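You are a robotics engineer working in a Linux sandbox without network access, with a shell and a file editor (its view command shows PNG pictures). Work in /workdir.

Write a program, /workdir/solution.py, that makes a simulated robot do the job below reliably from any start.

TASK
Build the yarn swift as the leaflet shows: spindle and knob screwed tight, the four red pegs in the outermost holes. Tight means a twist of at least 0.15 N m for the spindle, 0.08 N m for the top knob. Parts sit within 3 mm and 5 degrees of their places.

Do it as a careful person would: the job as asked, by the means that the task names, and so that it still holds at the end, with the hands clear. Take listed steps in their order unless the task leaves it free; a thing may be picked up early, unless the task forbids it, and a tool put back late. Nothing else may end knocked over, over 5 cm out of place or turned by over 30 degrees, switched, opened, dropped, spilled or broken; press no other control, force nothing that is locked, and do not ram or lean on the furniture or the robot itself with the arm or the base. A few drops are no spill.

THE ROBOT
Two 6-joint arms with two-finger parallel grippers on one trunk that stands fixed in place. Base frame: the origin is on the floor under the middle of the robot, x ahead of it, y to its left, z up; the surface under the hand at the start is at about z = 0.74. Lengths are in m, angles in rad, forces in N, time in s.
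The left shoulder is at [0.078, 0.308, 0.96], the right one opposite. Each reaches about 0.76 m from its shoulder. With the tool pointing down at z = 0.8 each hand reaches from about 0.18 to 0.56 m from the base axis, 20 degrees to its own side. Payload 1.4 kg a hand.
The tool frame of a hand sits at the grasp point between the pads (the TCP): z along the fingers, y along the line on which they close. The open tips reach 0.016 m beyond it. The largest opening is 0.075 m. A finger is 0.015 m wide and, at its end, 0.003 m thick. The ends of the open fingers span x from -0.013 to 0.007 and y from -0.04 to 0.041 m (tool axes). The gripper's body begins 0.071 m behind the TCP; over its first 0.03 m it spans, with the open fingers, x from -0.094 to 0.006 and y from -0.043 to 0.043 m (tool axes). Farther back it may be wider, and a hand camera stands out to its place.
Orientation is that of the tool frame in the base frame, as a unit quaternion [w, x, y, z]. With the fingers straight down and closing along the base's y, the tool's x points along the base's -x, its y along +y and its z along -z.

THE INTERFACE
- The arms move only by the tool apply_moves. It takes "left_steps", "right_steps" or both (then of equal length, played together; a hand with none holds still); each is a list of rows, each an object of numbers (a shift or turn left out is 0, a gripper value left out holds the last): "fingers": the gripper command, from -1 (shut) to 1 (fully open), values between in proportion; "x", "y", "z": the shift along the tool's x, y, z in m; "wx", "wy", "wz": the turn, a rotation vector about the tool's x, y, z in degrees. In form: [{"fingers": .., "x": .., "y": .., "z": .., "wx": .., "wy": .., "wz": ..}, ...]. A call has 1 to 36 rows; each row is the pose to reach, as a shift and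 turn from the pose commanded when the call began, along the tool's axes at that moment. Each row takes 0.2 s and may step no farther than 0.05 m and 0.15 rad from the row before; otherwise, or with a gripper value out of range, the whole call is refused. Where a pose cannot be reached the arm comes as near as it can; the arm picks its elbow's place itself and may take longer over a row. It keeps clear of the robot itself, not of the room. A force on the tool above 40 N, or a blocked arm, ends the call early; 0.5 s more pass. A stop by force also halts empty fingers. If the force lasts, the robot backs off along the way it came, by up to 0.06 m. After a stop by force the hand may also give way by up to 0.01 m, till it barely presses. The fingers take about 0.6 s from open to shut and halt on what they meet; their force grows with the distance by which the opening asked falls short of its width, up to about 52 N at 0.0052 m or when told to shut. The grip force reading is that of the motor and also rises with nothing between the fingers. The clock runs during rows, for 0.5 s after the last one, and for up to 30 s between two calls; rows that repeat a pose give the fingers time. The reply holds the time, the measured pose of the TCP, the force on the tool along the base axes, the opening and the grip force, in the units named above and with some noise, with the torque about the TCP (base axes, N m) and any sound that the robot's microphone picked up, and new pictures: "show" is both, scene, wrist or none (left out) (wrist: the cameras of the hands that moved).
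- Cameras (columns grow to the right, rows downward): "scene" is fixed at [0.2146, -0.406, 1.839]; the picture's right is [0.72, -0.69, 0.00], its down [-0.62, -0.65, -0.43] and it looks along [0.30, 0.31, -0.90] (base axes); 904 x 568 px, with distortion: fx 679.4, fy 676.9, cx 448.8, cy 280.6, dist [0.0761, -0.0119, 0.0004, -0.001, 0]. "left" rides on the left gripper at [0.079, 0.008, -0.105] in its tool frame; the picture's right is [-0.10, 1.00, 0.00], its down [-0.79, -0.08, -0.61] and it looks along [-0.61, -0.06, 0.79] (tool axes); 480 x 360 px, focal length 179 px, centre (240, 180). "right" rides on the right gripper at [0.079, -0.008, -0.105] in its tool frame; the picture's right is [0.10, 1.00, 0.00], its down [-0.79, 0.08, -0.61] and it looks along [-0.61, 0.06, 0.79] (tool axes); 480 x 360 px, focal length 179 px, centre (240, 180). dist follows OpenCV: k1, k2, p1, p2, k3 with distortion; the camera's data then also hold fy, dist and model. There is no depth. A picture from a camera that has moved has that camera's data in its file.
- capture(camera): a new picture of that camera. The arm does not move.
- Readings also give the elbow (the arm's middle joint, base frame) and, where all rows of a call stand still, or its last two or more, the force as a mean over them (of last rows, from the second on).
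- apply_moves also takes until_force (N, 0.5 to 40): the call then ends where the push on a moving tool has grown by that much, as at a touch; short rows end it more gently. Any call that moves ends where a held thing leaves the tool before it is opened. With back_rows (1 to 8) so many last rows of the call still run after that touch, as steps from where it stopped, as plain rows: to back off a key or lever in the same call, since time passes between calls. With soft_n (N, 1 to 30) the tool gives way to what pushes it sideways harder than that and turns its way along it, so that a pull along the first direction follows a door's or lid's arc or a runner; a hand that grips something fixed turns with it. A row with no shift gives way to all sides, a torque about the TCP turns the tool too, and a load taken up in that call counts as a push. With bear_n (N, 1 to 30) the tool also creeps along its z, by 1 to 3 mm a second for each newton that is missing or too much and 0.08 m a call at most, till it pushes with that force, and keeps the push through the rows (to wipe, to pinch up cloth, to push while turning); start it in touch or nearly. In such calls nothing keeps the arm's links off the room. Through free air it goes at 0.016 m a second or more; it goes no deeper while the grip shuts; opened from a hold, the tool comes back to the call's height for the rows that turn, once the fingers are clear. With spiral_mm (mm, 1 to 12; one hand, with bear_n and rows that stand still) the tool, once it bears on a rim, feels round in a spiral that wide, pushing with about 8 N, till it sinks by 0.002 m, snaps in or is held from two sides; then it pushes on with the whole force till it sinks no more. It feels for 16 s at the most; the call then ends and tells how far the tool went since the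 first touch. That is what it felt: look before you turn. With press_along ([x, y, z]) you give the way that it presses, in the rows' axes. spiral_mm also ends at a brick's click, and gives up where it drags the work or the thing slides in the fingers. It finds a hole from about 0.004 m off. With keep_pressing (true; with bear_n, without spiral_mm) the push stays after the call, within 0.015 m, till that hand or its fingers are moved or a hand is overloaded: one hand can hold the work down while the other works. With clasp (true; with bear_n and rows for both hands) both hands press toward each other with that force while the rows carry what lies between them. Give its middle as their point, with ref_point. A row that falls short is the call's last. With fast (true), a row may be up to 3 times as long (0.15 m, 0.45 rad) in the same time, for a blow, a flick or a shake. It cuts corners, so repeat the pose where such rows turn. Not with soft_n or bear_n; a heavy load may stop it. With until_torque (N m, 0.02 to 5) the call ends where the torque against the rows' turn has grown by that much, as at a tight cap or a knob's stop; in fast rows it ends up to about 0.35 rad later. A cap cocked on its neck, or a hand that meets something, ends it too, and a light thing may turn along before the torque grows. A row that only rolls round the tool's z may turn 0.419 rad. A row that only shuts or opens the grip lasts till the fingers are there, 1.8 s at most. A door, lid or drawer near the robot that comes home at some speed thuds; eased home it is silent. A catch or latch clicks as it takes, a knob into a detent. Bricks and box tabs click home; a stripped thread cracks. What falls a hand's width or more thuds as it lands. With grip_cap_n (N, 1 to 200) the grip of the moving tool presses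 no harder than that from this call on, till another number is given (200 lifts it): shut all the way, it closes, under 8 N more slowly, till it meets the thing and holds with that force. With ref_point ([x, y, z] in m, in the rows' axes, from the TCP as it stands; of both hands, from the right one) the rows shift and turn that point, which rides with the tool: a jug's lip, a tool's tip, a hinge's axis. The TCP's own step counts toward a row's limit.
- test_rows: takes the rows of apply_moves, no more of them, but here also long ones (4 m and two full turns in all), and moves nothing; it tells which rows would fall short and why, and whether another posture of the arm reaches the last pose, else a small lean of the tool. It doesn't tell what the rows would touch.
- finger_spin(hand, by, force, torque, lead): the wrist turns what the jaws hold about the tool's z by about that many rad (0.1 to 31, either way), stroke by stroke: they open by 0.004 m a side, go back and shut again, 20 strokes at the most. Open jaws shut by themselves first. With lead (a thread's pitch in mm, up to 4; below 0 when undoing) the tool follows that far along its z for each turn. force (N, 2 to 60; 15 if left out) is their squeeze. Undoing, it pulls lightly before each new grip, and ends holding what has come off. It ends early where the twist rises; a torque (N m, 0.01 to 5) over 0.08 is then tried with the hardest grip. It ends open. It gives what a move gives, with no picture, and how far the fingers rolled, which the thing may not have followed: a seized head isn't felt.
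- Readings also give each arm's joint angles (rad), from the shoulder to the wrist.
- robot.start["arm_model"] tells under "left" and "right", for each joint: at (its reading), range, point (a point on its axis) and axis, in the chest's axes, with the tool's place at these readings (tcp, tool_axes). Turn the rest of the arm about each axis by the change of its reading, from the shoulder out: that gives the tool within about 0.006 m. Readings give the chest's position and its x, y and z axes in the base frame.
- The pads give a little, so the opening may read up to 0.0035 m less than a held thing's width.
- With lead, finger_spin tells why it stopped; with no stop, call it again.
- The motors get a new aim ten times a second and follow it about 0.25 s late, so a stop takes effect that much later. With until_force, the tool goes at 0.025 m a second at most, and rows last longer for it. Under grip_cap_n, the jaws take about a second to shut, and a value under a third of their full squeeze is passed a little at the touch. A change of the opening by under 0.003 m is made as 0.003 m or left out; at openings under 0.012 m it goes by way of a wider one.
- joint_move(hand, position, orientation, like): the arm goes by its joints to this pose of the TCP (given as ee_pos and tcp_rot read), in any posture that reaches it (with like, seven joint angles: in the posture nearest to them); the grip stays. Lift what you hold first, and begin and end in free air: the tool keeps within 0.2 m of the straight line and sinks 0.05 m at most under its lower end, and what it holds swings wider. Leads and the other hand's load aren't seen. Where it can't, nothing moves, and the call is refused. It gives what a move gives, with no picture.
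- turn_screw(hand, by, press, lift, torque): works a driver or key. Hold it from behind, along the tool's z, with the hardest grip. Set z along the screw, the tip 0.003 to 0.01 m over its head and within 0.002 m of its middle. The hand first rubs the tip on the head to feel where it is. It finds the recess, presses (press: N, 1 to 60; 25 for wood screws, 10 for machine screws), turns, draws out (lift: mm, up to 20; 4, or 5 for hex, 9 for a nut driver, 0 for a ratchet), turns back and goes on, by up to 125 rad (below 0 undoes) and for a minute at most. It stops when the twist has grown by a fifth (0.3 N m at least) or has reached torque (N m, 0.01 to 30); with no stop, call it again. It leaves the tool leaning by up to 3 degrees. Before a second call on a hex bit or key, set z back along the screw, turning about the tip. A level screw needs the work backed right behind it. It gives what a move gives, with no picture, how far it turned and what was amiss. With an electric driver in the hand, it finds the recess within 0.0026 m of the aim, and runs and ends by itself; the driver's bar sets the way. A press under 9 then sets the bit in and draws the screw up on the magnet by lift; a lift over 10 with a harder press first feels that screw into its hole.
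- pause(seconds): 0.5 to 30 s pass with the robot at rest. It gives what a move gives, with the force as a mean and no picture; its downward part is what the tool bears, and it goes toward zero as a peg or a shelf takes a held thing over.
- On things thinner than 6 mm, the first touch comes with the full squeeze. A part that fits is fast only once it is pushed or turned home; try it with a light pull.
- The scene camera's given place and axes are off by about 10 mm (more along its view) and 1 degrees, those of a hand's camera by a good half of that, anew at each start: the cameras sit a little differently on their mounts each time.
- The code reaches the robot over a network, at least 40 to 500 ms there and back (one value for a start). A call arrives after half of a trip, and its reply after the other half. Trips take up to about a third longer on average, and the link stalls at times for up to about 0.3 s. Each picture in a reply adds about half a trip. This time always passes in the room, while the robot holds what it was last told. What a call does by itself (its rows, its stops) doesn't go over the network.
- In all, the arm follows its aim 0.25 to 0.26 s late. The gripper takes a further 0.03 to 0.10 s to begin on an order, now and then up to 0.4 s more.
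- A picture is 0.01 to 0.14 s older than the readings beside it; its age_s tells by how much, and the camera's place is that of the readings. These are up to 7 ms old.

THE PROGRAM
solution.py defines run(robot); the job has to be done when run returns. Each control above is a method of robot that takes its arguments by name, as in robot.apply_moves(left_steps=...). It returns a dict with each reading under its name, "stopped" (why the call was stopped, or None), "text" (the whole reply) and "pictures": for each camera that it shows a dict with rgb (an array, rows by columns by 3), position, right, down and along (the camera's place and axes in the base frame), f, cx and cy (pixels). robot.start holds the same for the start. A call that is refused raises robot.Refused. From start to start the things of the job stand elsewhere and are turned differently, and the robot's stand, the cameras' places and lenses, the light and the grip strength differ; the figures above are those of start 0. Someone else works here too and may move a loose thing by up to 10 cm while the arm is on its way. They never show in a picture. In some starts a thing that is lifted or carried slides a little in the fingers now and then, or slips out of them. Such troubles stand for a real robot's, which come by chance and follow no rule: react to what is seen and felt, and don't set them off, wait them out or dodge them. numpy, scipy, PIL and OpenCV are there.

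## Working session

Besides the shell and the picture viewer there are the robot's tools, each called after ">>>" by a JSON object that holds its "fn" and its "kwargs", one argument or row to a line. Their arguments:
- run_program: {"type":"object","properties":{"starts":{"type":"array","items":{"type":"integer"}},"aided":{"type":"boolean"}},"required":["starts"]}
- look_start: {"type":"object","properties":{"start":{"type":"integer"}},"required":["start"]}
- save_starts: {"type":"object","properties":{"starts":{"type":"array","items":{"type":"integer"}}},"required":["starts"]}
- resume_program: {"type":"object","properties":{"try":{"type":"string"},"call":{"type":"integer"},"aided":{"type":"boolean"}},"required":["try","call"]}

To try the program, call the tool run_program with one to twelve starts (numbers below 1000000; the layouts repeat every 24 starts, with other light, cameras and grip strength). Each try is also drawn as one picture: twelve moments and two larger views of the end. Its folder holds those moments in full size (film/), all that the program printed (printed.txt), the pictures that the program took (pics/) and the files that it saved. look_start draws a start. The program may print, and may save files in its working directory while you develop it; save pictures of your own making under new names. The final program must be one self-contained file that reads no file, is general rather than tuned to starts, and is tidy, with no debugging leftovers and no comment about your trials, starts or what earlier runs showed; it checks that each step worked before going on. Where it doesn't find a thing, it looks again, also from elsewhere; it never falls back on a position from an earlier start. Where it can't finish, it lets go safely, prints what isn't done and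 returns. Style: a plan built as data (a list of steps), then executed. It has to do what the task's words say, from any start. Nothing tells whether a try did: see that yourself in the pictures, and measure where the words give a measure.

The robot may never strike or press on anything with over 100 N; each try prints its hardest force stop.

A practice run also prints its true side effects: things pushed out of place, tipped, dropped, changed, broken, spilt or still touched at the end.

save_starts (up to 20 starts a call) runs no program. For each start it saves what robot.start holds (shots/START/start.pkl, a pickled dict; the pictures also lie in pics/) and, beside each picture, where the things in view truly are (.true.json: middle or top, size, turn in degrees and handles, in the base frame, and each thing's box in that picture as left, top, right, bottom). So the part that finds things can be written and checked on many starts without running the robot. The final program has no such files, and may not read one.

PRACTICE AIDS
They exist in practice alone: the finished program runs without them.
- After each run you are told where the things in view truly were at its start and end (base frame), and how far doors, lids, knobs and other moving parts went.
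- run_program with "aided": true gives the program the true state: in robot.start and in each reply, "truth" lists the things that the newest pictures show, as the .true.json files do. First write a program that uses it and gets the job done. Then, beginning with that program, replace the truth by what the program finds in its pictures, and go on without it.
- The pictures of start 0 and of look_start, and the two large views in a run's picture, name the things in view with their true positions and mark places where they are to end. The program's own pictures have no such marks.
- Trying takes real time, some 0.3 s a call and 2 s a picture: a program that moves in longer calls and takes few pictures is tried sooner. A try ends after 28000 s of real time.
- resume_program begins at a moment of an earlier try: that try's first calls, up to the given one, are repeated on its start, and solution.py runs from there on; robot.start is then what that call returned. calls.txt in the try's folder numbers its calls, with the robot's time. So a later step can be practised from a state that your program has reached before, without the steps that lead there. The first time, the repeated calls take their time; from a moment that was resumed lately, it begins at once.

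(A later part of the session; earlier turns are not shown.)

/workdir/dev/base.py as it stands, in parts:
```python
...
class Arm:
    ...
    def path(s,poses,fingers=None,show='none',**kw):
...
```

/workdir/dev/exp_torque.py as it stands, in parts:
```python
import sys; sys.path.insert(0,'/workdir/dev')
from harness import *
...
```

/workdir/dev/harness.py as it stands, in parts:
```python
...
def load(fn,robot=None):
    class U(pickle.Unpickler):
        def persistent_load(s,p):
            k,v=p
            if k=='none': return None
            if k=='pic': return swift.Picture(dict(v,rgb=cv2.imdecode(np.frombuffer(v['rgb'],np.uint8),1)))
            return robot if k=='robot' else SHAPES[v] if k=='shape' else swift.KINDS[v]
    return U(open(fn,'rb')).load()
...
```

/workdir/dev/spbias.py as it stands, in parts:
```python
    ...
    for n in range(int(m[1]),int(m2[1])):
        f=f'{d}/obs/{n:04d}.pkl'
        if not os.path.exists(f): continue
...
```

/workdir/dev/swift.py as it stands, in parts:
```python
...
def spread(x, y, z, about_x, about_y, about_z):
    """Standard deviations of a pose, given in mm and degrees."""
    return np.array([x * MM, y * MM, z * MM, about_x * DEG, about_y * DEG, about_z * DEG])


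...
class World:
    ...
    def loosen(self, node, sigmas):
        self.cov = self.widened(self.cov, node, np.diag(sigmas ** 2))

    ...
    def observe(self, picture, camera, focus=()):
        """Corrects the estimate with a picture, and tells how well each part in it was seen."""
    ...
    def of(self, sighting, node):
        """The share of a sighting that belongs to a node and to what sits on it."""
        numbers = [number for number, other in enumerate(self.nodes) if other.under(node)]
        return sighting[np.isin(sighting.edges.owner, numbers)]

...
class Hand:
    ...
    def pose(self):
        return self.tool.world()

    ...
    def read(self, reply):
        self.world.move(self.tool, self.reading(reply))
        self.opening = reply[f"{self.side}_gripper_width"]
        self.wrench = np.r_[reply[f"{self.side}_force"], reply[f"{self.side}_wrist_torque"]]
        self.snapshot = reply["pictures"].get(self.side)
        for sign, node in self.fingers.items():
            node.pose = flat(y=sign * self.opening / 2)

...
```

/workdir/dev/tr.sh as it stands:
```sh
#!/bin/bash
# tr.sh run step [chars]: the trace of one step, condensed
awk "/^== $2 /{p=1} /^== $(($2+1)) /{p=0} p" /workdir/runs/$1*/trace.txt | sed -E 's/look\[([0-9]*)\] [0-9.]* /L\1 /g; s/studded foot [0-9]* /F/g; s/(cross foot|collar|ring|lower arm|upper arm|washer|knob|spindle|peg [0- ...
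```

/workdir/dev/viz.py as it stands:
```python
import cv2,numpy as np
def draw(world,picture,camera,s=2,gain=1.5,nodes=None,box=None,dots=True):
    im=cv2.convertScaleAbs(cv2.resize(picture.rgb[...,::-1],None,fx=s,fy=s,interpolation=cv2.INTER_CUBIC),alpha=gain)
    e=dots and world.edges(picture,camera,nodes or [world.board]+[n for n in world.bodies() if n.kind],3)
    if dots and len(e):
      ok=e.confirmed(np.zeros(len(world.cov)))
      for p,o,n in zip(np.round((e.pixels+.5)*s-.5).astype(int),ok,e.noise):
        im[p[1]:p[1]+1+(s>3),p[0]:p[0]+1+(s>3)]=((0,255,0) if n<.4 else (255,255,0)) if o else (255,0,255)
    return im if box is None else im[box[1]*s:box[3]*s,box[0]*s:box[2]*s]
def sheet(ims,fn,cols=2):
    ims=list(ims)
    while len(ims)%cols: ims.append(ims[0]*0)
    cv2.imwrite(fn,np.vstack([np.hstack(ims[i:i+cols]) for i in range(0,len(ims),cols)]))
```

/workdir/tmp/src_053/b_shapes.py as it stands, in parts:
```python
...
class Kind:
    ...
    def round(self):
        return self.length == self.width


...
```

```bash
cd /workdir; dev/tr.sh 057_start155 14 2500; python3 - <<'P'
import pickle,glob,numpy as np
for n,name,kw,r in pickle.load(open('runs/057_start155/log.pkl','rb')):
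    tr=r.get('truth') or [];tr=tr['things'] if isinstance(tr,dict) else tr
    for x in tr:
        if x['name']=='skein peg' and x['centre'][1]<0 and n>385: print(n,[round(c*1e3) for c in x['centre']],x['tilt'],x['yaw'],end=' | ')
P
echo; grep -n "peg" src/b_shapes.py
```

```text
== 14 put peg 1 into an outermost hole @382 t=985 carry left 1.45 False; L383 91:0.96 L384 88:0.98 L385 87:0.77 L387 68:0.88 [1,0,0]t0/1 L388 128:1.00 93:0.95 [0,0,0]t0/1 L389 185:0.82 47:0.96 [0,0,1]t0/1 L390 128:0.99 94:0.95 [0,1,1]t0/2 witness [2.3,1.5,38.6,0.7,-22.6,0.0]; L391 138:1.00 96:0.85 [0,0,1]t1/0 (-0.5,-0.2,16.7); (-0.6,0.0,17.0); (1.1,-0.4,15.8); (-0.9,0.2,14.8); (-0.9,-0.2,14.9); (1.1,0.6,19.5); plunge -4.7 2.4N; plunge -12.2 3.4N; L403 207:0.95 109:0.91 left [0.5,0.5,1.2,6.7,-14.4,0.0] 109 0.91; truth [([428,-74,868],-140.0,0)] foot [([429,116,764],-95.0,0)] studd [0,0,0] peg 1 [0,0,1]

388 [430, -74, 907] 0 -140.0 | 389 [430, -74, 907] 0 -140.0 | 390 [430, -74, 906] 0 -140.0 | 391 [428, -72, 884] 1 -140.0 | 392 [427, -74, 884] 1 -140.0 | 393 [426, -74, 884] 1 -140.0 | 394 [427, -75, 883] 1 -140.0 | 395 [427, -74, 882] 1 -140.0 | 396 [427, -74, 882] 1 -140.0 | 397 [428, -75, 887] 1 -140.0 | 398 [428, -75, 864] 1 -140.0 | 399 [428, -75, 856] 1 -140.0 | 400 [428, -75, 872] 1 -140.0 | 401 [428, -75, 872] 1 -140.0 | 402 [428, -74, 868] 0 -140.0 | 403 [428, -74, 868] 0 -140.0 | 404 [428, -74, 868] 0 -140.0 | 405 [428, -74, 868] 0 -140.0 | 406 [428, -74, 868] 0 -140.0 | 407 [428, -74, 868] 0 -140.0 | 408 [428, -74, 868] 0 -140.0 | 409 [428, -74, 868] 0 -140.0 | 410 [428, -74, 868] 0 -140.0 | 411 [428, -74, 868] 0 -140.0 | 412 [428, -74, 868] 0 -140.0 | 413 [428, -74, 868] 0 -140.0 | 414 [428, -74, 868] 0 -140.0 | 415 [428, -74, 868] 0 -140.0 | 416 [428, -74, 868] 0 -140.0 | 417 [428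, -74, 868] 0 -140.0 | 418 [429, -74, 868] 0 -140.0 | 419 [429, -74, 868] 0 -140.0 | 420 [429, -74, 868] 0 -140.0 | 421 [429, -74, 868] 0 -140.0 | 422 [429, -74, 868] 0 -140.0 | 423 [429, -74, 868] 0 -140.0 | 424 [429, -74, 868] 0 -140.0 | 425 [429, -74, 868] 0 -140.0 | 426 [429, -74, 868] 0 -140.0 | 427 [429, -74, 868] 0 -140.0 | 428 [429, -74, 868] 0 -140.0 | 429 [429, -74, 868] 0 -140.0 | 430 [429, -74, 868] 0 -140.0 | 431 [429, -74, 868] 0 -140.0 | 432 [429, -74, 868] 0 -140.0 | 433 [429, -74, 868] 0 -140.0 | 434 [429, -74, 868] 0 -140.0 | 435 [429, -74, 868] 0 -140.0 | 436 [429, -74, 868] 0 -140.0 | 437 [429, -74, 868] 0 -140.0 | 438 [429, -74, 868] 0 -140.0 | 439 [429, -74, 868] 0 -140.0 | 440 [429, -74, 868] 0 -140.0 | 441 [429, -74, 868] 0 -140.0 | 442 [429, -74, 868] 0 -140.0 | 443 [429, -74, 868] 0 -140.0 | 444 [429, -74, 868] 0 -140.0 | 445 [429, -74, 868] 0 -140.0 | 446 [429, -74, 868] 0 -140.0 | 447 [429, -74, 868] 0 -140.0 | 448 [429, -74, 868] 0 -140.0 | 449 [429, -74, 868] 0 -140.0 | 450 [429, -74, 868] 0 -140.0 | 451 [429, -74, 868] 0 -140.0 | 452 [429, -74, 868] 0 -140.0 | 453 [430, -74, 872] 1 -139.0 | 454 [430, -68, 880] 8 -140.0 | 455 [430, -71, 868] 5 -139.0 | 456 [430, -71, 868] 5 -139.0 | 457 [430, -72, 868] 5 -139.0 | 458 [430, -72, 868] 5 -139.0 | 459 [430, -72, 868] 5 -139.0 | 460 [430, -72, 868] 5 -139.0 | 461 [430, -72, 868] 5 -139.0 | 462 [430, -72, 868] 5 -139.0 | 463 [431, -71, 868] 5 -139.0 | 464 [425, -70, 868] 5 -141.0 | 465 [425, -70, 868] 5 -141.0 | 466 [424, -70, 868] 5 -141.0 | 467 [424, -70, 868] 5 -141.0 | 468 [424, -70, 868] 5 -141.0 | 469 [424, -70, 868] 5 -141.0 | 470 [424, -70, 868] 5 -141.0 | 471 [424, -70, 868] 4 -141.0 | 472 [418, -70, 868] 5 -143.0 | 473 [418, -70, 868] 5 -143.0 | 474 [417, -70, 868] 4 -143.0 | 475 [417, -70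, 868] 4 -143.0 | 476 [417, -70, 868] 4 -143.0 | 477 [417, -70, 868] 4 -143.0 | 478 [417, -70, 868] 4 -143.0 | 479 [417, -70, 868] 4 -143.0 | 480 [417, -70, 868] 4 -143.0 | 481 [417, -70, 868] 4 -143.0 | 482 [417, -70, 868] 4 -143.0 | 483 [417, -70, 868] 4 -143.0 | 484 [417, -70, 868] 4 -143.0 | 485 [417, -70, 868] 4 -143.0 | 486 [417, -70, 868] 4 -143.0 | 487 [417, -70, 868] 4 -143.0 | 488 [417, -70, 868] 4 -143.0 | 489 [417, -70, 868] 4 -143.0 | 490 [417, -70, 868] 4 -143.0 | 491 [417, -70, 868] 4 -143.0 | 492 [417, -70, 868] 4 -143.0 | 
170:    "peg block": (flat(0.095, 0.2975), Shape().block((-55, 55), (-47.5, 47.5), (0, 14), PINE)),
174:PEG_SEATS = [HOLDERS["peg block"][0] @ flat(x * MM, y * MM) for x in (-35, 35) for y in (-27.5, 27.5)]
233:    "peg": Kind(Shape().lathe([(4.5, 0), (4.5, 20), (7, 23), (5.8, 79.5), (8, 87), (7.5, 93.5), (5.5, 96)], RED),
```

```bash
cd /workdir; dev/tr.sh 057_start155 17 1500; dev/tr.sh 057_start155 16 1200; python3 - <<'P'
import pickle,glob,numpy as np
for n,name,kw,r in pickle.load(open('runs/057_start155/log.pkl','rb')):
    if 440<=n<=460:
        s=[k for k in kw if k.endswith('_steps')]
        tr=r.get('truth') or [];tr=tr['things'] if isinstance(tr,dict) else tr
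        print(n,name,[(k[0],len(kw[k])) for k in s],kw.get('camera',''),np.round(r.get('left_ee_pos',[0]),3),np.round(r.get('right_ee_pos',[0]),3),np.round(r.get('left_force',[0]),0),np.round(r.get('right_force',[0]),0),[(round(x['centre'][0]*1e3),round(x['centre'][1]*1e3),round(x['centre'][2]*1e3)) for x in tr if x['name']=='skein peg' and x['centre'][1]<.2 and x['centre'][0]>.35])
P
ls runs/057_start155/pics | awk -F_ '$1>=0' | tail -42 | head -24 | tr '\n' ' '
```

```text
== 17 put peg 4 into an outermost hole @438 t=1188 carry left 0.93 False; L440 82:0.87 L441 98:0.90 L442 131:0.95 L444 90:0.86 [0,0,1]t0/1 L445 349:0.87 89:0.89 [-1,0,1]t0/1 L446 82:0.79 51:0.96 [0,0,2]t0/0 L447 349:0.87 90:0.90 [0,0,1]t0/1 witness [1.4,1.4,40.7,3.8,-16.6,0.0]; L448 312:0.85 88:0.83 [0,1,1]t1/0 (-1.2,0.3,15.6); (1.4,-0.5,18.2); (-0.0,0.8,16.7); (0.6,0.2,15.8); plunge -3.2 1.1N; plunge -10.0 1.6N; L458 442:0.89 93:0.95 left [-0.1,0.2,0.8,1.7,-6.7,0.0] 93 0.95; truth [([428,305,868],-100.0,0),([239,112,868],-149.0,0),([619,119,868],-109.0,0),([430,-72,868],-139.0,5)] foot [([429,116,764],-95.0,0)] studd [0,-1,-1] peg 4 [0,1,0]

== 16 put peg 3 into an outermost hole @422 t=1131 carry left 2.43 False; L424 117:0.96 L425 133:0.96 L426 152:0.95 L428 122:0.93 [0,0,0]t1/1 L429 98:0.99 126:0.93 [0,0,-1]t1/2 L430 165:0.96 53:0.92 [0,-1,0]t1/1 L431 97:0.99 124:0.95 [1,0,0]t1/1 witness [-1.0,0.4,40.7,-16.7,-9.2,-0.1]; L432 117:1.00 124:0.84 [0,0,0]t1/0 (-0.2,0.2,14.0); plunge -7.0 1.7N; L438 192:0.97 132:0.96 left [-0.1,0.5,1.7,6.3,-20.2,0.1] 132 0.96; truth [([239,114,868],-150.0,0),([619,118,868],-110.0,0),([429,-74,868],-140.0,0)] foot [([429,116,764],-95.0,0)] studd [0,-1,-1] peg 3 [1,0,0]

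440 apply_moves [('l', 12)]  [0.558 0.378 0.903] [ 0.259 -0.46   0.97 ] [-1. -0.  0.] [ 2. -2. -0.] [(619, 118, 868), (429, -74, 868)]
441 apply_moves [('l', 5)]  [0.563 0.379 0.878] [ 0.259 -0.46   0.97 ] [4. 0. 1.] [ 1. -1. -0.] [(619, 118, 868), (429, -74, 868)]
442 apply_moves [('l', 7)]  [0.562 0.381 0.823] [ 0.259 -0.46   0.97 ] [-1. -0.  2.] [ 0. -1. -0.] [(619, 118, 868), (429, -74, 868)]
443 apply_moves [('l', 2)]  [0.562 0.381 0.823] [ 0.259 -0.46   0.97 ] [1. 0. 2.] [ 1. -1.  1.] [(619, 118, 868), (429, -74, 868)]
444 apply_moves [('l', 5)]  [0.563 0.38  0.848] [ 0.259 -0.46   0.97 ] [ 1. -0. -2.] [0. 0. 1.] [(619, 118, 868), (429, -74, 868)]
445 apply_moves [('l', 19)]  [0.432 0.307 0.936] [ 0.259 -0.459  0.97 ] [ 4.  0. -0.] [1. 0. 0.] [(619, 118, 868), (429, -74, 868)]
446 apply_moves [('r', 32)]  [0.432 0.307 0.935] [0.382 0.18  1.005] [4. 0. 0.] [-2. -2. -1.] [(619, 118, 868), (429, -74, 868)]
447 capture [] left [0] [0] [0] [0] [(619, 118, 868), (429, -74, 868)]
448 apply_moves [('l', 4)]  [0.431 0.306 0.91 ] [0.382 0.18  1.005] [-0.  0.  2.] [-2. -4. -1.] [(619, 118, 868), (429, -74, 868)]
449 apply_moves [('l', 8)]  [0.43  0.306 0.91 ] [0.382 0.18  1.005] [0. 0. 1.] [-2. -3. -1.] [(619, 118, 868), (429, -74, 868)]
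450 apply_moves [('l', 8)]  [0.432 0.305 0.912] [0.382 0.18  1.005] [-0.  1.  1.] [-2. -4. -2.] [(619, 118, 868), (429, -74, 868)]
451 apply_moves [('l', 8)]  [0.432 0.306 0.911] [0.382 0.18  1.005] [0. 1. 2.] [-3. -3. -1.] [(619, 118, 868), (429, -74, 868)]
452 apply_moves [('l', 8)]  [0.432 0.306 0.91 ] [0.382 0.18  1.005] [-1.  0.  1.] [-2. -3. -2.] [(619, 118, 868), (429, -74, 868)]
453 apply_moves [('l', 9)]  [0.431 0.306 0.891] [0.382 0.18  1.005] [0. 1. 1.] [-3. -4. -0.] [(619, 119, 868), (430, -74, 872)]
454 apply_moves [('l', 5)]  [0.431 0.305 0.884] [0.382 0.18  1.005] [0. 1. 2.] [-2. -3. -0.] [(619, 123, 868), (430, -68, 880)]
455 apply_moves [('l', 4)]  [0.431 0.306 0.895] [0.382 0.181 1.005] [ 1.  0. -1.] [-2. -4. -2.] [(619, 119, 868), (430, -71, 868)]
456 apply_moves [('l', 2)]  [0.431 0.306 0.895] [0.382 0.181 1.005] [ 0. -0. -0.] [-2. -3.  0.] [(619, 119, 868), (430, -71, 868)]
457 apply_moves [('l', 2)]  [0.431 0.305 0.895] [0.382 0.181 1.005] [-2. -1.  0.] [-2. -3. -0.] [(619, 119, 868), (430, -72, 868)]
458 apply_moves [('l', 7)]  [0.432 0.305 0.952] [0.382 0.181 1.005] [ 0. -0. -2.] [-2. -3.  0.] [(619, 119, 868), (430, -72, 868)]
459 apply_moves [('r', 32)]  [0.432 0.305 0.952] [ 0.26  -0.458  0.969] [ 0.  0. -2.] [ 2. -1.  0.] [(619, 119, 868), (430, -72, 868)]
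460 apply_moves [('l', 13)]  [0.46  0.109 0.904] [ 0.26  -0.458  0.969] [0. 0. 1.] [ 3. -2.  1.] [(619, 119, 868), (430, -72, 868)]
504_left.json 504_left.png 505_left.json 505_left.png 515_left.json 515_left.png 517_left.json 517_left.png 518_left.json 518_left.png 519_left.json 519_left.png 524_left.json 524_left.png 525_left.json 525_left.png 526_left.json 526_left.png 528_left.json 528_left.png 533_left.json 533_left.png 535_right.json 535_right.png 
```

```bash
cd /workdir; cat src/e_planning.py
```

```text
# ---------------------------------------------------------------------------------------------
# Planning
# ---------------------------------------------------------------------------------------------

LEANS = np.arange(0, 41, 5) * DEG
ROLLS = np.array([0, 5, -5, 10, -10, 15, -15]) * DEG
STROKE_STEP = 7 * DEG
SAG = 0.01      # the extra room under a carried part, in case it slides in the fingers


class Terrain:
    """The height of the things on the table, each widened by a margin."""
    CELL, CORNER, SIZE = 0.002, np.array([-0.5, -0.85]), np.array([500, 850])

    def __init__(self, world, margin, without=()):
        solids = KEEP_OUT.solids + [apply(world.trunk.world(), TRUNK.cloud)]
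        solids += [apply(node.world(), solid) for node in world.bodies() for solid in node.shape.solids
                   if node.under(world.board) and not any(map(node.under, without))]
        heights = np.full(self.SIZE, -BOARD_THICKNESS, np.float32)
        for solid in sorted(solids, key=lambda points: points[:, 2].max()):
            cv2.fillConvexPoly(heights, cv2.convexHull(self.cells(solid)[:, ::-1].copy()), float(solid[:, 2].max()))
        size = 2 * round(margin / self.CELL) + 1
        self.heights = cv2.dilate(heights, cv2.getStructuringElement(cv2.MORPH_ELLIPSE, (size, size)))

    @classmethod
    def for_travel(cls, world):
        """A wide berth for everything, and for what is not found yet, wherever it may be."""
        terrain, unfound = cls(world, 0.012), [node for node in world.nodes if node.kind and not node.found()]
        tops = [apply(node.world(), node.shape.cloud)[:, 2].max() for node in unfound]
        terrain.heights = np.maximum(terrain.heights, max(tops, default=-1) - 0.01)
        return terrain

    def cells(self, points):
        return np.clip(np.round((points[..., :2] - self.CORNER) / self.CELL), 0, self.SIZE - 1).astype(np.int32)

    def clearance(self, poses, cloud):
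        """How high the lowest point of a cloud is over the terrain, for each of its poses."""
        points = cloud @ np.swapaxes(poses[..., :3, :3], -1, -2) + poses[..., None, :3, 3]
        cells = self.cells(points)
        return (points[..., 2] - self.heights[cells[..., 0], cells[..., 1]]).min(-1)


def outward(hand, point):
    """The heading from a hand's shoulder to a point."""
    x, y, _ = point - apply(hand.stand.world(), shoulder(hand.side))
    return np.arctan2(y, x)


def leaning_out(hand, pose):
    """The joint angles for a pose, with the tool leaned outward as far as its reach asks for."""
    heading = rz(outward(hand, pose[:3, 3]))
    angles = hand.angles(np.array([frame(pose[:3, 3], heading @ ry(-lean) @ heading.T @ pose[:3, :3])
                                   for lean in np.arange(0, 45, 1.5) * DEG]))
    return angles[np.argmax(np.minimum(slack(angles), 0.035))]


def within_reach(hand, pose):
    return hand.pose_at(leaning_out(hand, pose))


def way_to(hand, goal):
    """Joint angles that lead a hand and its load up, across and down to a pose, as low as is safe."""
    terrain, start, cloud = Terrain.for_travel(hand.world), hand.pose, hand.cloud(max(hand.opening, 0.06))
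    if hand.held:
        load = apply(inv(start) @ raised(hand.held.world(), -SAG), hand.held.shape.cloud)
        cloud = np.vstack([hand.cloud(hand.opening), load])
    for height in np.arange(min(start[2, 3], goal[2, 3]), 0.32, 0.012):
        tops = [raised(pose, max(height - pose[2, 3], 0)) for pose in (start, goal)]
        up, over = (leaning_out(hand, pose) for pose in tops)
        across = up + np.outer(eased(3 + int(abs(over - up).max() / 0.075)), over - up)
        if terrain.clearance(np.array([hand.pose_at(angles) for angles in [up, *across]]), cloud).min() > 0.012:
            break
    else:
        raise Trouble(f"the {hand.side} hand has no free way")
    rise, fall = ([leaning_out(hand, pose) for pose in line(a, b, eased(3 + int(abs(b - a)[2, 3] / 0.02)))]
                  if abs(b - a)[2, 3] > MM else [] for a, b in ((start, tops[0]), (tops[1], goal)))
    return [*rise, *across, *fall]


def vantages(hand, point, distances, turns):
    """Poses from which a hand's camera sees a point in front of the fingers, the easiest first."""
    sights = [np.array([-np.sin(0.35), 0, np.cos(0.35)]) * distance + hand.camera.pose[:3, 3] for distance in distances]
    axes = [pointing(outward(hand, point) + turn * DEG, lean * DEG) for turn in turns for lean in range(-5, 50, 5)]
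    poses = np.array([frame(point - rotation @ sight, rotation) for sight in sights for rotation in axes])
    free = Terrain.for_travel(hand.world).clearance(poses, hand.cloud(WIDEST)) > 0.02
    return poses[free & hand.reaches(poses, WIDEST, 0.06)]


def side_vantage(hand, busy, point):
    """The pose, clear of the busy hand, from which a hand best sees how far a point is from the busy one's camera."""
    aside = rz(outward(busy, point) + SIDES[hand.side] * np.pi / 2)[:, 0]
    border = max((apply(busy.pose, busy.cloud(busy.opening)) @ aside).max(), point @ aside + 0.05) + 0.04
    depth = unit(point - busy.camera.world()[:3, 3])

    def merit(pose):
        ray = point - apply(pose, hand.camera.pose[:3, 3])
        return np.linalg.norm(np.cross(ray, depth)) / (ray @ ray)

    def clear(pose):
        way = map(hand.pose_at, np.linspace(hand.tool.angles, hand.angles(pose), 12)[1:])
        wrists = (np.linalg.norm(apply(passed - busy.pose, -DOWN @ WRIST_TO_TOOL)) for passed in way)
        return (apply(pose, hand.cloud(WIDEST)) @ aside).min() > border and min(wrists) > 0.21

    poses = vantages(hand, point, np.arange(0.2, 0.45, 0.04), (0, 20, -20, 40, -40))
    return next(filter(clear, sorted(poses, key=merit, reverse=True)), None)


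def holding(grip, lean, offset=0, roll=0):
    """The tool's pose in the frame of a part that it holds. A roll lasts only till the fingers close."""
    height = grip.tips + 16 * np.cos(lean) + 6 * np.sin(lean)
    waist = max(grip.waist, grip.tips + 6 * np.sin(lean) + 2)
    pivot = frame(np.array([offset, 0, waist + abs(np.sin(roll)) * grip.opening / MM / 2]) * MM, rx(roll))
    return pivot @ frame(np.array([-np.tan(lean), 0, 1]) * (height - waist) * MM, pointing(0, lean))


def turns(kind):
    """The turns about its own z that leave a part the same."""
    return np.array([flat(yaw=yaw * DEG) for yaw in range(0, 360, 10 if kind.round else 180)])


class Room:
    """Rates tool poses by how freely a hand stands there and at some height over them."""

    def __init__(self, world, without=()):
        self.tight, self.wide = (Terrain(world, margin, without) for margin in (0.003, 0.009))

    def strain(self, hand, poses, opening, rise):
        fine, cloud = hand.reaches(poses, opening, 0.04), hand.cloud(opening)
        near, strain = poses[fine], np.full(fine.shape, np.inf)
        angles = hand.angles(np.stack([near, raised(near, rise)]))
        spare = slack(angles).min(0)
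        strain[fine] = (0.25 * angles[0, :, 5] ** 2 + 0.05 / np.maximum(spare, 0.04)
                        + (self.wide.clearance(near, cloud[cloud[:, 2] < -0.05]) < 0.008)
                        + np.where((spare > 0.04) & (self.tight.clearance(near, cloud) > -2.5 * MM), 0, np.inf))
        return strain


class Holds:
    """For each hand and each way to hold a part at a pose: the easiest tool pose, and how hard that is."""

    def __init__(self, hands, kind, pose, room, rise, rolls=(0,), only=None):
        ways = list(product(LEANS, kind.grip.offsets))
        holds = np.array([[holding(kind.grip, *way, roll) for roll in rolls] for way in ways])
        costs = [(lean / (40 * DEG)) ** 2 + (offset / 100) ** 2 + 0.15 * (offset < 0) for lean, offset in ways]
        awkward = np.add.outer(costs, np.repeat(np.square(rolls) / (7 * DEG) ** 2, len(turns(kind))))
        if only is not None:
            holds, awkward = only[None, None], 0
        poses = (pose @ turns(kind) @ holds[:, :, None]).reshape(len(holds), -1, 4, 4)
        strains = np.array([awkward + room.strain(hand, poses, kind.grip.opening, rise) for hand in hands])
        self.hands, self.strain = hands, strains.min(2)
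        self.poses = poses[np.arange(len(holds)), strains.argmin(2)]


class Carry:
    """The easiest way for one hand to take a part at one place and put it at another."""

    def __init__(self, start, goal):
        strains = start.strain + goal.strain
        best = np.unravel_index(strains.argmin(), strains.shape)
        self.strain, self.hand = strains[best], start.hands[best[0]]
        self.take, self.put = start.poses[best], goal.poses[best]


def free_places(world, part, near):
    """Poses on the board where a part can lie with room around it, the nearest to a point first."""
    grid = product(np.arange(-0.14, 0.15, 0.04), np.arange(-0.33, 0.34, 0.03))
    spots = sorted(grid, key=lambda spot: np.hypot(*(spot - near[:2])))
    poses = np.array([flat(x, y, 0, yaw) for x, y in spots for yaw in ([0] if part.kind.round else [0, np.pi / 2])])
    underside = part.shape.cloud * [1, 1, 0]
    free = Terrain(world, 0.022, [part]).clearance(poses, underside) > -MM
    return [pose for pose in poses[free] if (abs(apply(pose, underside)[:, :2]) < (BOARD_X, BOARD_Y)).all()]


def route(hands, part, goal, hover):
    """The carry that takes a part to its goal, or else to a place where it can be gripped anew; and that place."""
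    world, kind = hands[0].world, part.kind
    room, holders = Room(world, [part]), [hand for hand in hands if hand.held is part]
    first, hold = (holders, inv(part.pose)) if holders else (hands, None)
    start = Holds(first, kind, part.world(), room, 0.03, (0,) if kind.round else ROLLS, hold)
    if holders:
        start.strain[:] = 0
    end = Holds(hands, kind, goal, room, hover + 0.015)
    carry, stop = Carry(start, Holds(first, kind, goal, room, hover + 0.015, only=hold)), None
    strain = carry.strain
    for place in free_places(world, part, goal[:3, 3] * 0.6 + part.world()[:3, 3] * 0.4)[:14] if strain > 4 else ():
        there = Carry(start, Holds(first, kind, place, room, 0.03, only=hold))
        onward = Carry(Holds(hands, kind, place, room, 0.03), end)
        if there.strain + onward.strain < strain:
            carry, stop, strain = there, place, there.strain + onward.strain
    if np.isinf(strain):
        raise Trouble(f"no hand can bring the {part.name} to its place")
    return carry, stop


def longest_stroke(hands, grip, pose, terrain):
    """The hand that can turn a round part at pose the farthest, and its clockwise sweep in the part's frame."""
    best = None, []
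    for lean, hand in product(LEANS, hands):
        heading = outward(hand, pose[:3, 3]) - yaw_of(pose)
        holds = np.array([flat(yaw=heading + step * STROKE_STEP) for step in range(14, -15, -1)]) @ holding(grip, lean)
        free = hand.reaches(pose @ holds, grip.opening, 0.04)
        free &= terrain.clearance(pose @ holds, hand.cloud(grip.opening)) > 0
        for run in np.split(np.arange(len(free)), np.flatnonzero(np.diff(free)) + 1):
            if free[run[0]] and len(run) > len(best[1]) + 1:
                best = hand, holds[run]
    if best[0] is None:
        raise Trouble("no hand has room to turn")
    return best
```

```bash
cd /workdir; python3 - <<'P'
import pickle,glob,numpy as np,re,os
tot=0;lean=0
for d in sorted(glob.glob('runs/0[3-5]*_start*')):
    if not os.path.exists(d+'/log.pkl') or not os.path.exists(d+'/trace.txt'): continue
    t=open(d+'/trace.txt').read()
    if 'DONE' not in t: continue
    pegs=None;mx=0
    for n,name,kw,r in pickle.load(open(d+'/log.pkl','rb')):
        tr=r.get('truth') or [];tr=tr['things'] if isinstance(tr,dict) else tr
        p=[x for x in tr if x['name']=='skein peg' and x['centre'][2]>.86]
        if len(p)>=3: pegs=p
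    if not pegs: continue
    tot+=1
    if max(x['tilt'] for x in pegs)>0: lean+=1;print(d,[(x['tilt'],[round(c*1e3) for c in x['centre']]) for x in pegs if x['tilt']])
print(tot,lean)
P
cat runs/05[47]_start*/trace.txt | grep -o "plunge [-0-9.]* [-0-9.]*N;\(  plunge [-0-9.]* [-0-9.]*N;\)*" | sed 's/plunge //g; s/N;//g' | sort -n | awk '{printf "%s | ", $0}' | cut -c1-3500
```

```text
runs/050_start121 [(5, [235, 118, 868])]
runs/057_start155 [(4, [417, -70, 868])]
48 2
-8.0 -0.9 | -7.8 -0.9 | -7.5 1.5 | -7.3 0.2 | -7.0 1.7 | -6.8 1.5 | -6.0 0.5  -11.8 3.4 | -5.5 0.7  -12.1 2.8 | -5.2 -1.0  -11.9 1.5 | -5.2 0.7  -11.6 2.7 | -5.2 1.7  -11.1 3.9 | -5.2 1.8  -11.2 3.4 | -5.1 1.5  -12.5 2.3 | -5.1 2.9  -10.9 3.6 | -5.0 1.0  -10.9 3.6 | -4.9 1.4  -10.9 3.2 | -4.9 1.5  -11.4 3.0 | -4.9 1.5  -12.6 2.8 | -4.8 1.7  -11.3 3.9 | -4.7 0.1  -10.1 2.5 | -4.7 2.3  -10.8 2.1 | -4.7 2.4  -12.2 3.4 | -4.7 3.1  -10.7 2.6 | -4.6 1.2  -10.5 3.8 | -4.5 0.8  -10.9 3.2 | -4.5 1.9  -10.7 2.4 | -4.4 0.3  -12.0 0.3 | -4.3 0.9  -12.1 2.0 | -4.3 1.2  -9.7 2.4 | -4.2 0.2  -11.8 2.7 | -4.2 2.4  -10.8 3.0 | -4.2 2.4  -11.3 2.5 | -4.1 1.2  -11.2 3.0 | -4.1 1.4  -10.0 2.4 | -4.1 1.5  -10.5 2.3 | -4.1 2.2  -11.1 3.4 | -4.0 -0.4  -10.1 1.3 | -4.0 1.3  -9.8 3.0 | -4.0 2.0  -10.9 1.4 | -4.0 2.4  -10.5 2.2 | -3.9 1.8  -10.4 2.4 | -3.9 1.8  -10.7 1.5 | -3.8 -0.1  -10.8 1.9 | -3.8 1.5  -10.2 1.6 | -3.8 1.7  -10.1 3.1 | -3.8 2.1  -10.5 1.3 | -3.8 2.1  -10.9 1.7 | -3.7 1.2  -10.8 1.9 | -3.7 1.7  -10.1 1.5 | -3.7 2.0  -10.7 1.6 | -3.7 2.0  -9.9 2.6 | -3.6 1.0  -10.3 3.0 | -3.6 2.0  -10.6 2.6 | -3.5 1.9  -9.0 2.6 | -3.5 2.4  -12.1 1.9 | -3.4 0.9  -9.7 2.5 | -3.4 1.3  -9.8 2.7 | -3.4 2.0  -12.2 3.2 | -3.3 1.6  -9.9 1.7 | -3.3 1.7  -10.6 1.7 | -3.3 2.2  -11.3 2.4 | -3.2 1.1  -10.0 1.6 | -3.1 2.1  -10.2 1.5 | -3.0 1.3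  -10.3 1.5 | -3.0 1.9  -9.2 2.3 | -2.9 1.8  -8.8 3.3 | -2.9 2.4  -8.7 3.3 | -2.6 1.6  -8.8 1.0 | -2.6 2.5  -6.8 4.4 | -2.4 1.2  -9.9 1.8 | -2.3 0.5  -6.9 1.7 | -2.3 0.9  -10.5 1.9 | -2.2 0.6  -7.3 2.2 | -2.2 1.1  -7.4 2.0 | -2.2 2.6  -5.2 4.9  -6.2 5.2 | -2.0 1.2  -6.3 1.9  -11.3 2.4 | -2.0 1.4  -8.4 1.2 | -1.9 1.4  -6.7 2.1 | -1.8 0.8  -7.9 1.0 | -1.6 0.5  -6.7 1.2 | -1.6 0.8  -6.4 1.4  -10.3 2.9 | -1.6 2.9  -4.5 4.9  -5.7 7.2 | -1.4 -0.7  -9.1 2.4 | -1.3 1.3  -5.6 2.5  -8.8 3.7 | -1.1 0.9  -5.3 1.4  -9.2 2.3 | -1.0 1.0  -6.7 1.3 | -1.0 1.6  -4.5 1.8  -7.4 2.4 | -0.7 0.9  -7.9 0.7 | -0.6 1.5  -6.4 0.4  -11.0 1.3 | -0.6 2.1  -5.1 2.3  -8.5 1.4 | 0.5 3.9  -1.3 5.7 | 0.7 3.6  -1.9 5.5  -8.2 0.9 | 0.7 4.7  -0.2 4.6 | 1.0 1.0  -3.6 1.3  -6.3 2.1  -8.6 1.1 | 1.2 4.0  0.2 4.9 | 1.3 3.4  0.8 4.2 | 1.9 3.7  0.6 4.1 | 1.9 4.7  1.6 4.5 | 
```

```bash
cd /workdir; grep -l "plunge -6.2 5.2N\|plunge -5.7 7.2N" runs/05*/trace.txt; python3 - <<'P'
import pickle,glob,numpy as np,re,os
for d in sorted(glob.glob('runs/05[47]_start*')):
    t=open(d+'/trace.txt').read()
    for key in ('plunge -6.2 5.2N','plunge -5.7 7.2N','plunge -1.3 5.7N','plunge 1.6 4.5N'):
        if key in t:
            i=t.index(key);n0=int(re.findall(r'look\[(\d+)\]',t[:i])[-1]);n1=int(re.findall(r'look\[(\d+)\]',t[i:])[0])
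            print(d,key,n0,n1)
            for n,name,kw,r in pickle.load(open(d+'/log.pkl','rb')):
                if n1-5<=n<=n1:
                    tr=r.get('truth') or [];tr=tr['things'] if isinstance(tr,dict) else tr
                    print('  ',n,[([round(c*1e3) for c in x['centre']],x['tilt']) for x in tr if x['name']=='skein peg' and x['centre'][2]>.83],[(x['name'][:3],x['tilt']) for x in tr if x['name'] in('lower arm','studded foot')])
P
dev/tr.sh 050_start121 19 600
```

```text
runs/054_start144/trace.txt
runs/054_start140 plunge 1.6 4.5N 433 437
   432 [([200, 91, 868], 0), ([579, 85, 905], 0), ([383, -103, 868], 0)] [('stu', 0), ('low', 0)]
   433 [([200, 91, 868], 0), ([579, 84, 886], 1), ([383, -103, 868], 0)] [('stu', 0), ('low', 0)]
   434 [([200, 91, 868], 0), ([579, 83, 884], 1), ([383, -103, 868], 0)] [('stu', 0), ('low', 0)]
   435 [([205, 92, 882], 5), ([580, 80, 870], 0), ([384, -103, 868], 0)] [('stu', 0), ('low', 0)]
   436 [([205, 92, 882], 5), ([580, 80, 870], 0), ([385, -103, 868], 1)] [('stu', 0), ('low', 1)]
   437 [([199, 92, 868], 0), ([577, 81, 884], 1), ([384, -103, 868], 0)] [('stu', 0), ('low', 0)]
runs/054_start144 plunge -6.2 5.2N 484 489
   484 [([213, 107, 896], 7), ([407, -76, 868], 0)] [('stu', 0), ('low', 0)]
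   485 [([213, 110, 890], 7), ([407, -76, 868], 0)] [('stu', 0), ('low', 0)]
   486 [([213, 110, 871], 7), ([406, -77, 868], 1)] [('stu', 0), ('low', 1)]
   487 [([213, 110, 869], 7), ([405, -77, 868], 1)] [('stu', 0), ('low', 1)]
   488 [([213, 110, 868], 7), ([405, -77, 868], 1)] [('stu', 0), ('low', 1)]
   489 [([214, 109, 894], 7), ([406, -77, 868], 0)] [('stu', 0), ('low', 0)]
runs/054_start144 plunge -5.7 7.2N 479 484
   479 [([213, 106, 892], 7), ([405, -76, 868], 0)] [('stu', 0), ('low', 0)]
   480 [([213, 108, 890], 7), ([405, -76, 868], 0)] [('stu', 0), ('low', 0)]
   481 [([213, 108, 872], 7), ([406, -77, 868], 0)] [('stu', 0), ('low', 0)]
   482 [([213, 108, 869], 7), ([406, -76, 868], 0)] [('stu', 0), ('low', 0)]
   483 [([212, 108, 868], 7), ([406, -76, 868], 1)] [('stu', 0), ('low', 1)]
   484 [([213, 107, 896], 7), ([407, -76, 868], 0)] [('stu', 0), ('low', 0)]
runs/057_start151 plunge -1.3 5.7N 474 479
   474 [([403, 322, 887], 1), ([213, 129, 868], 0), ([593, 132, 868], 0), ([403, -59, 868], 0)] [('stu', 0), ('low', 0)]
   475 [([403, 319, 886], 0), ([213, 129, 868], 0), ([593, 132, 868], 0), ([403, -59, 868], 0)] [('stu', 0), ('low', 0)]
   476 [([403, 319, 883], 1), ([213, 129, 868], 0), ([593, 132, 868], 0), ([403, -59, 868], 0)] [('stu', 0), ('low', 0)]
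   477 [([406, 320, 869], 0), ([213, 140, 869], 9), ([593, 134, 868], 6), ([401, -53, 883], 6)] [('stu', 0), ('low', 4)]
   478 [([407, 320, 868], 1), ([213, 143, 869], 9), ([593, 131, 868], 7), ([398, -53, 885], 7)] [('stu', 0), ('low', 5)]
   479 [([405, 320, 892], 0), ([213, 134, 868], 0), ([593, 126, 868], 0), ([400, -59, 868], 0)] [('stu', 0), ('low', 0)]
== 19 look the swift over @435 t=1353 L437 55:0.96 L438 89:0.85 L439 58:1.00 L440 30:1.00 L442 55:1.00 L443 0:0.00 L444 0:0.00 L445 87:0.97 truth [([425,117,825],-90.0,0)] foot [([425,116,764],-91.0,0)] studd [0,0,0] lower [0,0,0]DONE0@10/28s 1@29/73s 2@49/111s 3@138/365s 4@162/412s 5@178/449s 6@195/494s 7@213/559s 8@222/597s 9@236/637s 10@238/643s 11@265/733s 12@350/1120s 13@359/1147s 14@379/1194s 15@396/1239s 16@418/1304s 17@435/1353s 18@435/1353s 19@445/1369s
```

```bash
cd /workdir; export OMP_NUM_THREADS=1 OPENBLAS_NUM_THREADS=1; dev/tr.sh 057_start155 9 1500; cat > dev/t_lean.py <<'P'
"""offline: peg leans as measured in the inspect pictures"""
import sys,glob,re,os;sys.path.insert(0,'/workdir/dev')
from harness import *
import swift as S
S.TRACE=lambda *a:None
for d in sorted(sum([glob.glob(f'/workdir/runs/{a}*') for a in sys.argv[1:]],[])):
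    t=open(d+'/trace.txt').read()
    if '== 19' not in t: continue
    ns=[int(n) for n in re.findall(r'look\[(\d+)\]',t[t.index('== 19'):])]
    out=[];last=None
    for n in ns:
        W,pic,cam,focus=load(f'{d}/obs/{n:04d}.pkl')
        if not focus or cam.parent.name==last: continue
        last=cam.parent.name
        pegs=[k for k in W.nodes if k.name.startswith('peg ') and k.kind]
        for p in pegs: W.loosen(p,S.spread(0,0,0,3,3,0))
        seen=W.observe(pic,cam,pegs)
        out.append(last[0]+': '+' '.join(f'{np.arccos(min(1,p.pose[2,2]))/S.DEG:.1f}({W.of(seen,p).count},{W.of(seen,p).share:.1f})' for p in pegs))
    print(d[-12:],*out)
P
python3 dev/t_lean.py 057_ 050_start121 054_
```

```text
== 9 put the washer on @234 t=521 carry right 1.16 False; L236 56:1.00 L237 51:0.98 L238 53:0.77 L240 43:0.63 [0,0,1]t2/4 L241 F0.80 44:0.50 [0,0,-1]t4/3 L242 F0.79 44:0.57 [0,0,-1]t5/0 D; L244 F0.80 39:0.38 [0,0,-1]t5/0 1.0(-1.8,0.3); STRAYED washer; L247 F0.78 0:0.00 left [-2.6,-0.8,0.2,0.0,0.0,0.0] 0 0.0;!! 9 @247 the washer does not sit right in fit>bring>place [([428,83,839],-83.0,15)]== 9 put the washer on @247 t=549 L252 F0.80 0:0.00 left [-0.8,0.2,2.8,-0.0,0.0,0.0] 0 0.0; truth [([428,83,839],-83.0,15)] foot [([430,83,764],-92.0,0)] studd [-1,-1,-1] washe [1,-1,-1]

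050_start121 r: 0.4(52,1.0) 4.2(92,0.9) 1.0(55,1.0) 0.8(33,1.0) l: 0.4(54,1.0) 1.1(0,0.0) 0.4(0,0.0) 0.5(88,0.9)
054_start130 r: 0.0(72,0.9) 0.5(85,0.9) 0.7(58,0.9) 0.7(39,0.9) l: 0.1(52,1.0) 0.1(0,0.0) 0.5(13,1.0) 0.2(84,0.9)
054_start132 r: 0.2(77,1.0) 0.7(92,1.0) 0.8(15,1.0) 1.7(53,0.9) l: 0.4(55,1.0) 0.2(0,0.0) 0.5(50,1.0) 0.4(87,0.9)
054_start138 r: 0.2(42,1.0) 0.6(88,1.0) 0.8(51,1.0) 0.7(13,1.0) l: 0.7(43,1.0) 0.9(5,1.0) 0.4(8,0.9) 0.2(86,1.0)
054_start139 r: 0.2(50,1.0) 0.3(89,1.0) 0.4(59,1.0) 3.2(50,0.8) l: 0.3(52,1.0) 0.1(0,0.0) 0.6(25,1.0) 0.5(86,0.9)
054_start140 r: 0.2(38,0.9) 0.8(86,0.9) 0.4(30,1.0) 1.2(27,1.0) l: 0.4(40,0.9) 0.4(31,0.9) 0.4(48,0.9) 0.1(88,1.0)
054_start141 r: 0.1(86,1.0) 0.3(95,0.9) 0.5(55,1.0) 5.0(25,0.9) l: 0.4(56,1.0) 0.1(0,0.0) 3.3(12,1.0) 0.5(81,0.9)
054_start142 r: 0.3(57,0.9) 0.3(85,0.9) 0.4(57,1.0) 1.2(49,0.9) l: 0.8(54,1.0) 0.1(0,0.0) 0.1(51,1.0) 0.4(83,0.9)
054_start143 r: 0.3(79,0.9) 0.6(88,0.9) 0.6(54,1.0) 0.2(52,0.9) l: 0.3(38,1.0) 0.1(0,0.0) 0.2(4,1.0) 0.3(81,0.9)
054_start145 r: 0.2(60,0.9) 0.3(85,1.0) 1.0(57,0.9) 1.4(38,1.0) l: 0.3(55,1.0) 0.0(0,0.0) 0.2(29,0.9) 0.1(84,0.9)
054_start146 r: 0.6(45,1.0) 0.6(85,1.0) 0.3(56,1.0) 0.9(28,1.0) l: 0.3(58,1.0) 0.1(0,0.0) 0.3(51,1.0) 0.4(84,0.9)
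057_start131 r: 0.0(60,1.0) 0.5(91,0.9) 1.3(51,1.0) 4.1(7,0.9) l: 0.6(9,1.0) 1.2(4,1.0) 0.3(29,1.0) 0.4(88,0.9)
057_start138 r: 0.3(60,0.9) 0.5(87,1.0) 0.3(49,1.0) 2.6(23,0.9) l: 0.5(46,1.0) 0.1(0,0.0) 0.4(29,0.9) 0.3(87,0.9)
057_start144 r: 0.4(59,1.0) 0.8(93,0.9) 1.3(50,1.0) 1.3(51,0.9) l: 1.0(24,0.9) 0.6(12,1.0) 0.0(0,0.0) 0.2(86,0.9)
057_start150 r: 0.1(14,1.0) 0.3(81,0.9) 0.4(63,0.9) 1.4(50,0.9) l: 0.7(58,1.0) 0.1(0,0.0) 1.4(51,0.9) 0.1(77,0.9)
057_start151 r: 0.5(31,1.0) 0.7(87,1.0) 0.5(56,1.0) 1.8(49,0.9) l: 0.4(50,0.9) 0.2(0,0.0) 0.4(34,0.9) 0.3(82,0.9)
057_start152 r: 0.4(11,1.0) 0.6(83,0.9) 0.4(59,1.0) 1.7(50,0.8) l: 0.2(54,1.0) 0.1(0,0.0) 0.3(47,0.9) 0.3(80,0.9)
057_start153 r: 0.4(11,1.0) 0.5(81,1.0) 0.2(59,1.0) 1.6(49,0.9) l: 0.5(58,1.0) 0.1(0,0.0) 0.4(53,0.9) 0.2(83,1.0)
057_start154 r: 0.2(47,1.0) 0.6(85,1.0) 0.7(56,1.0) 5.4(40,1.0) l: 0.4(55,1.0) 0.1(0,0.0) 0.7(49,1.0) 0.1(82,1.0)
057_start155 r: 4.1(42,0.5) 0.4(88,0.9) 0.7(60,0.9) 0.3(37,0.9) l: 5.9(47,1.0) 0.1(0,0.0) 0.5(46,1.0) 0.4(81,0.9)
057_start156 r: 0.2(69,1.0) 0.8(86,1.0) 0.5(57,1.0) 0.6(50,0.8) l: 1.6(11,0.9) 0.2(0,0.0) 0.2(1,1.0) 0.3(90,0.9)
057_start157 r: 0.6(80,0.4) 0.7(94,0.9) 1.0(52,1.0) 0.0(0,0.0) l: 0.6(39,0.9) 0.2(0,0.0) 0.7(22,1.0) 0.3(86,1.0)
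057_start158 r: 0.0(51,1.0) 0.5(93,0.9) 0.4(55,0.9) 1.1(52,0.9) l: 0.3(50,1.0) 0.2(0,0.0) 0.0(0,0.0) 0.3(87,0.9)
```

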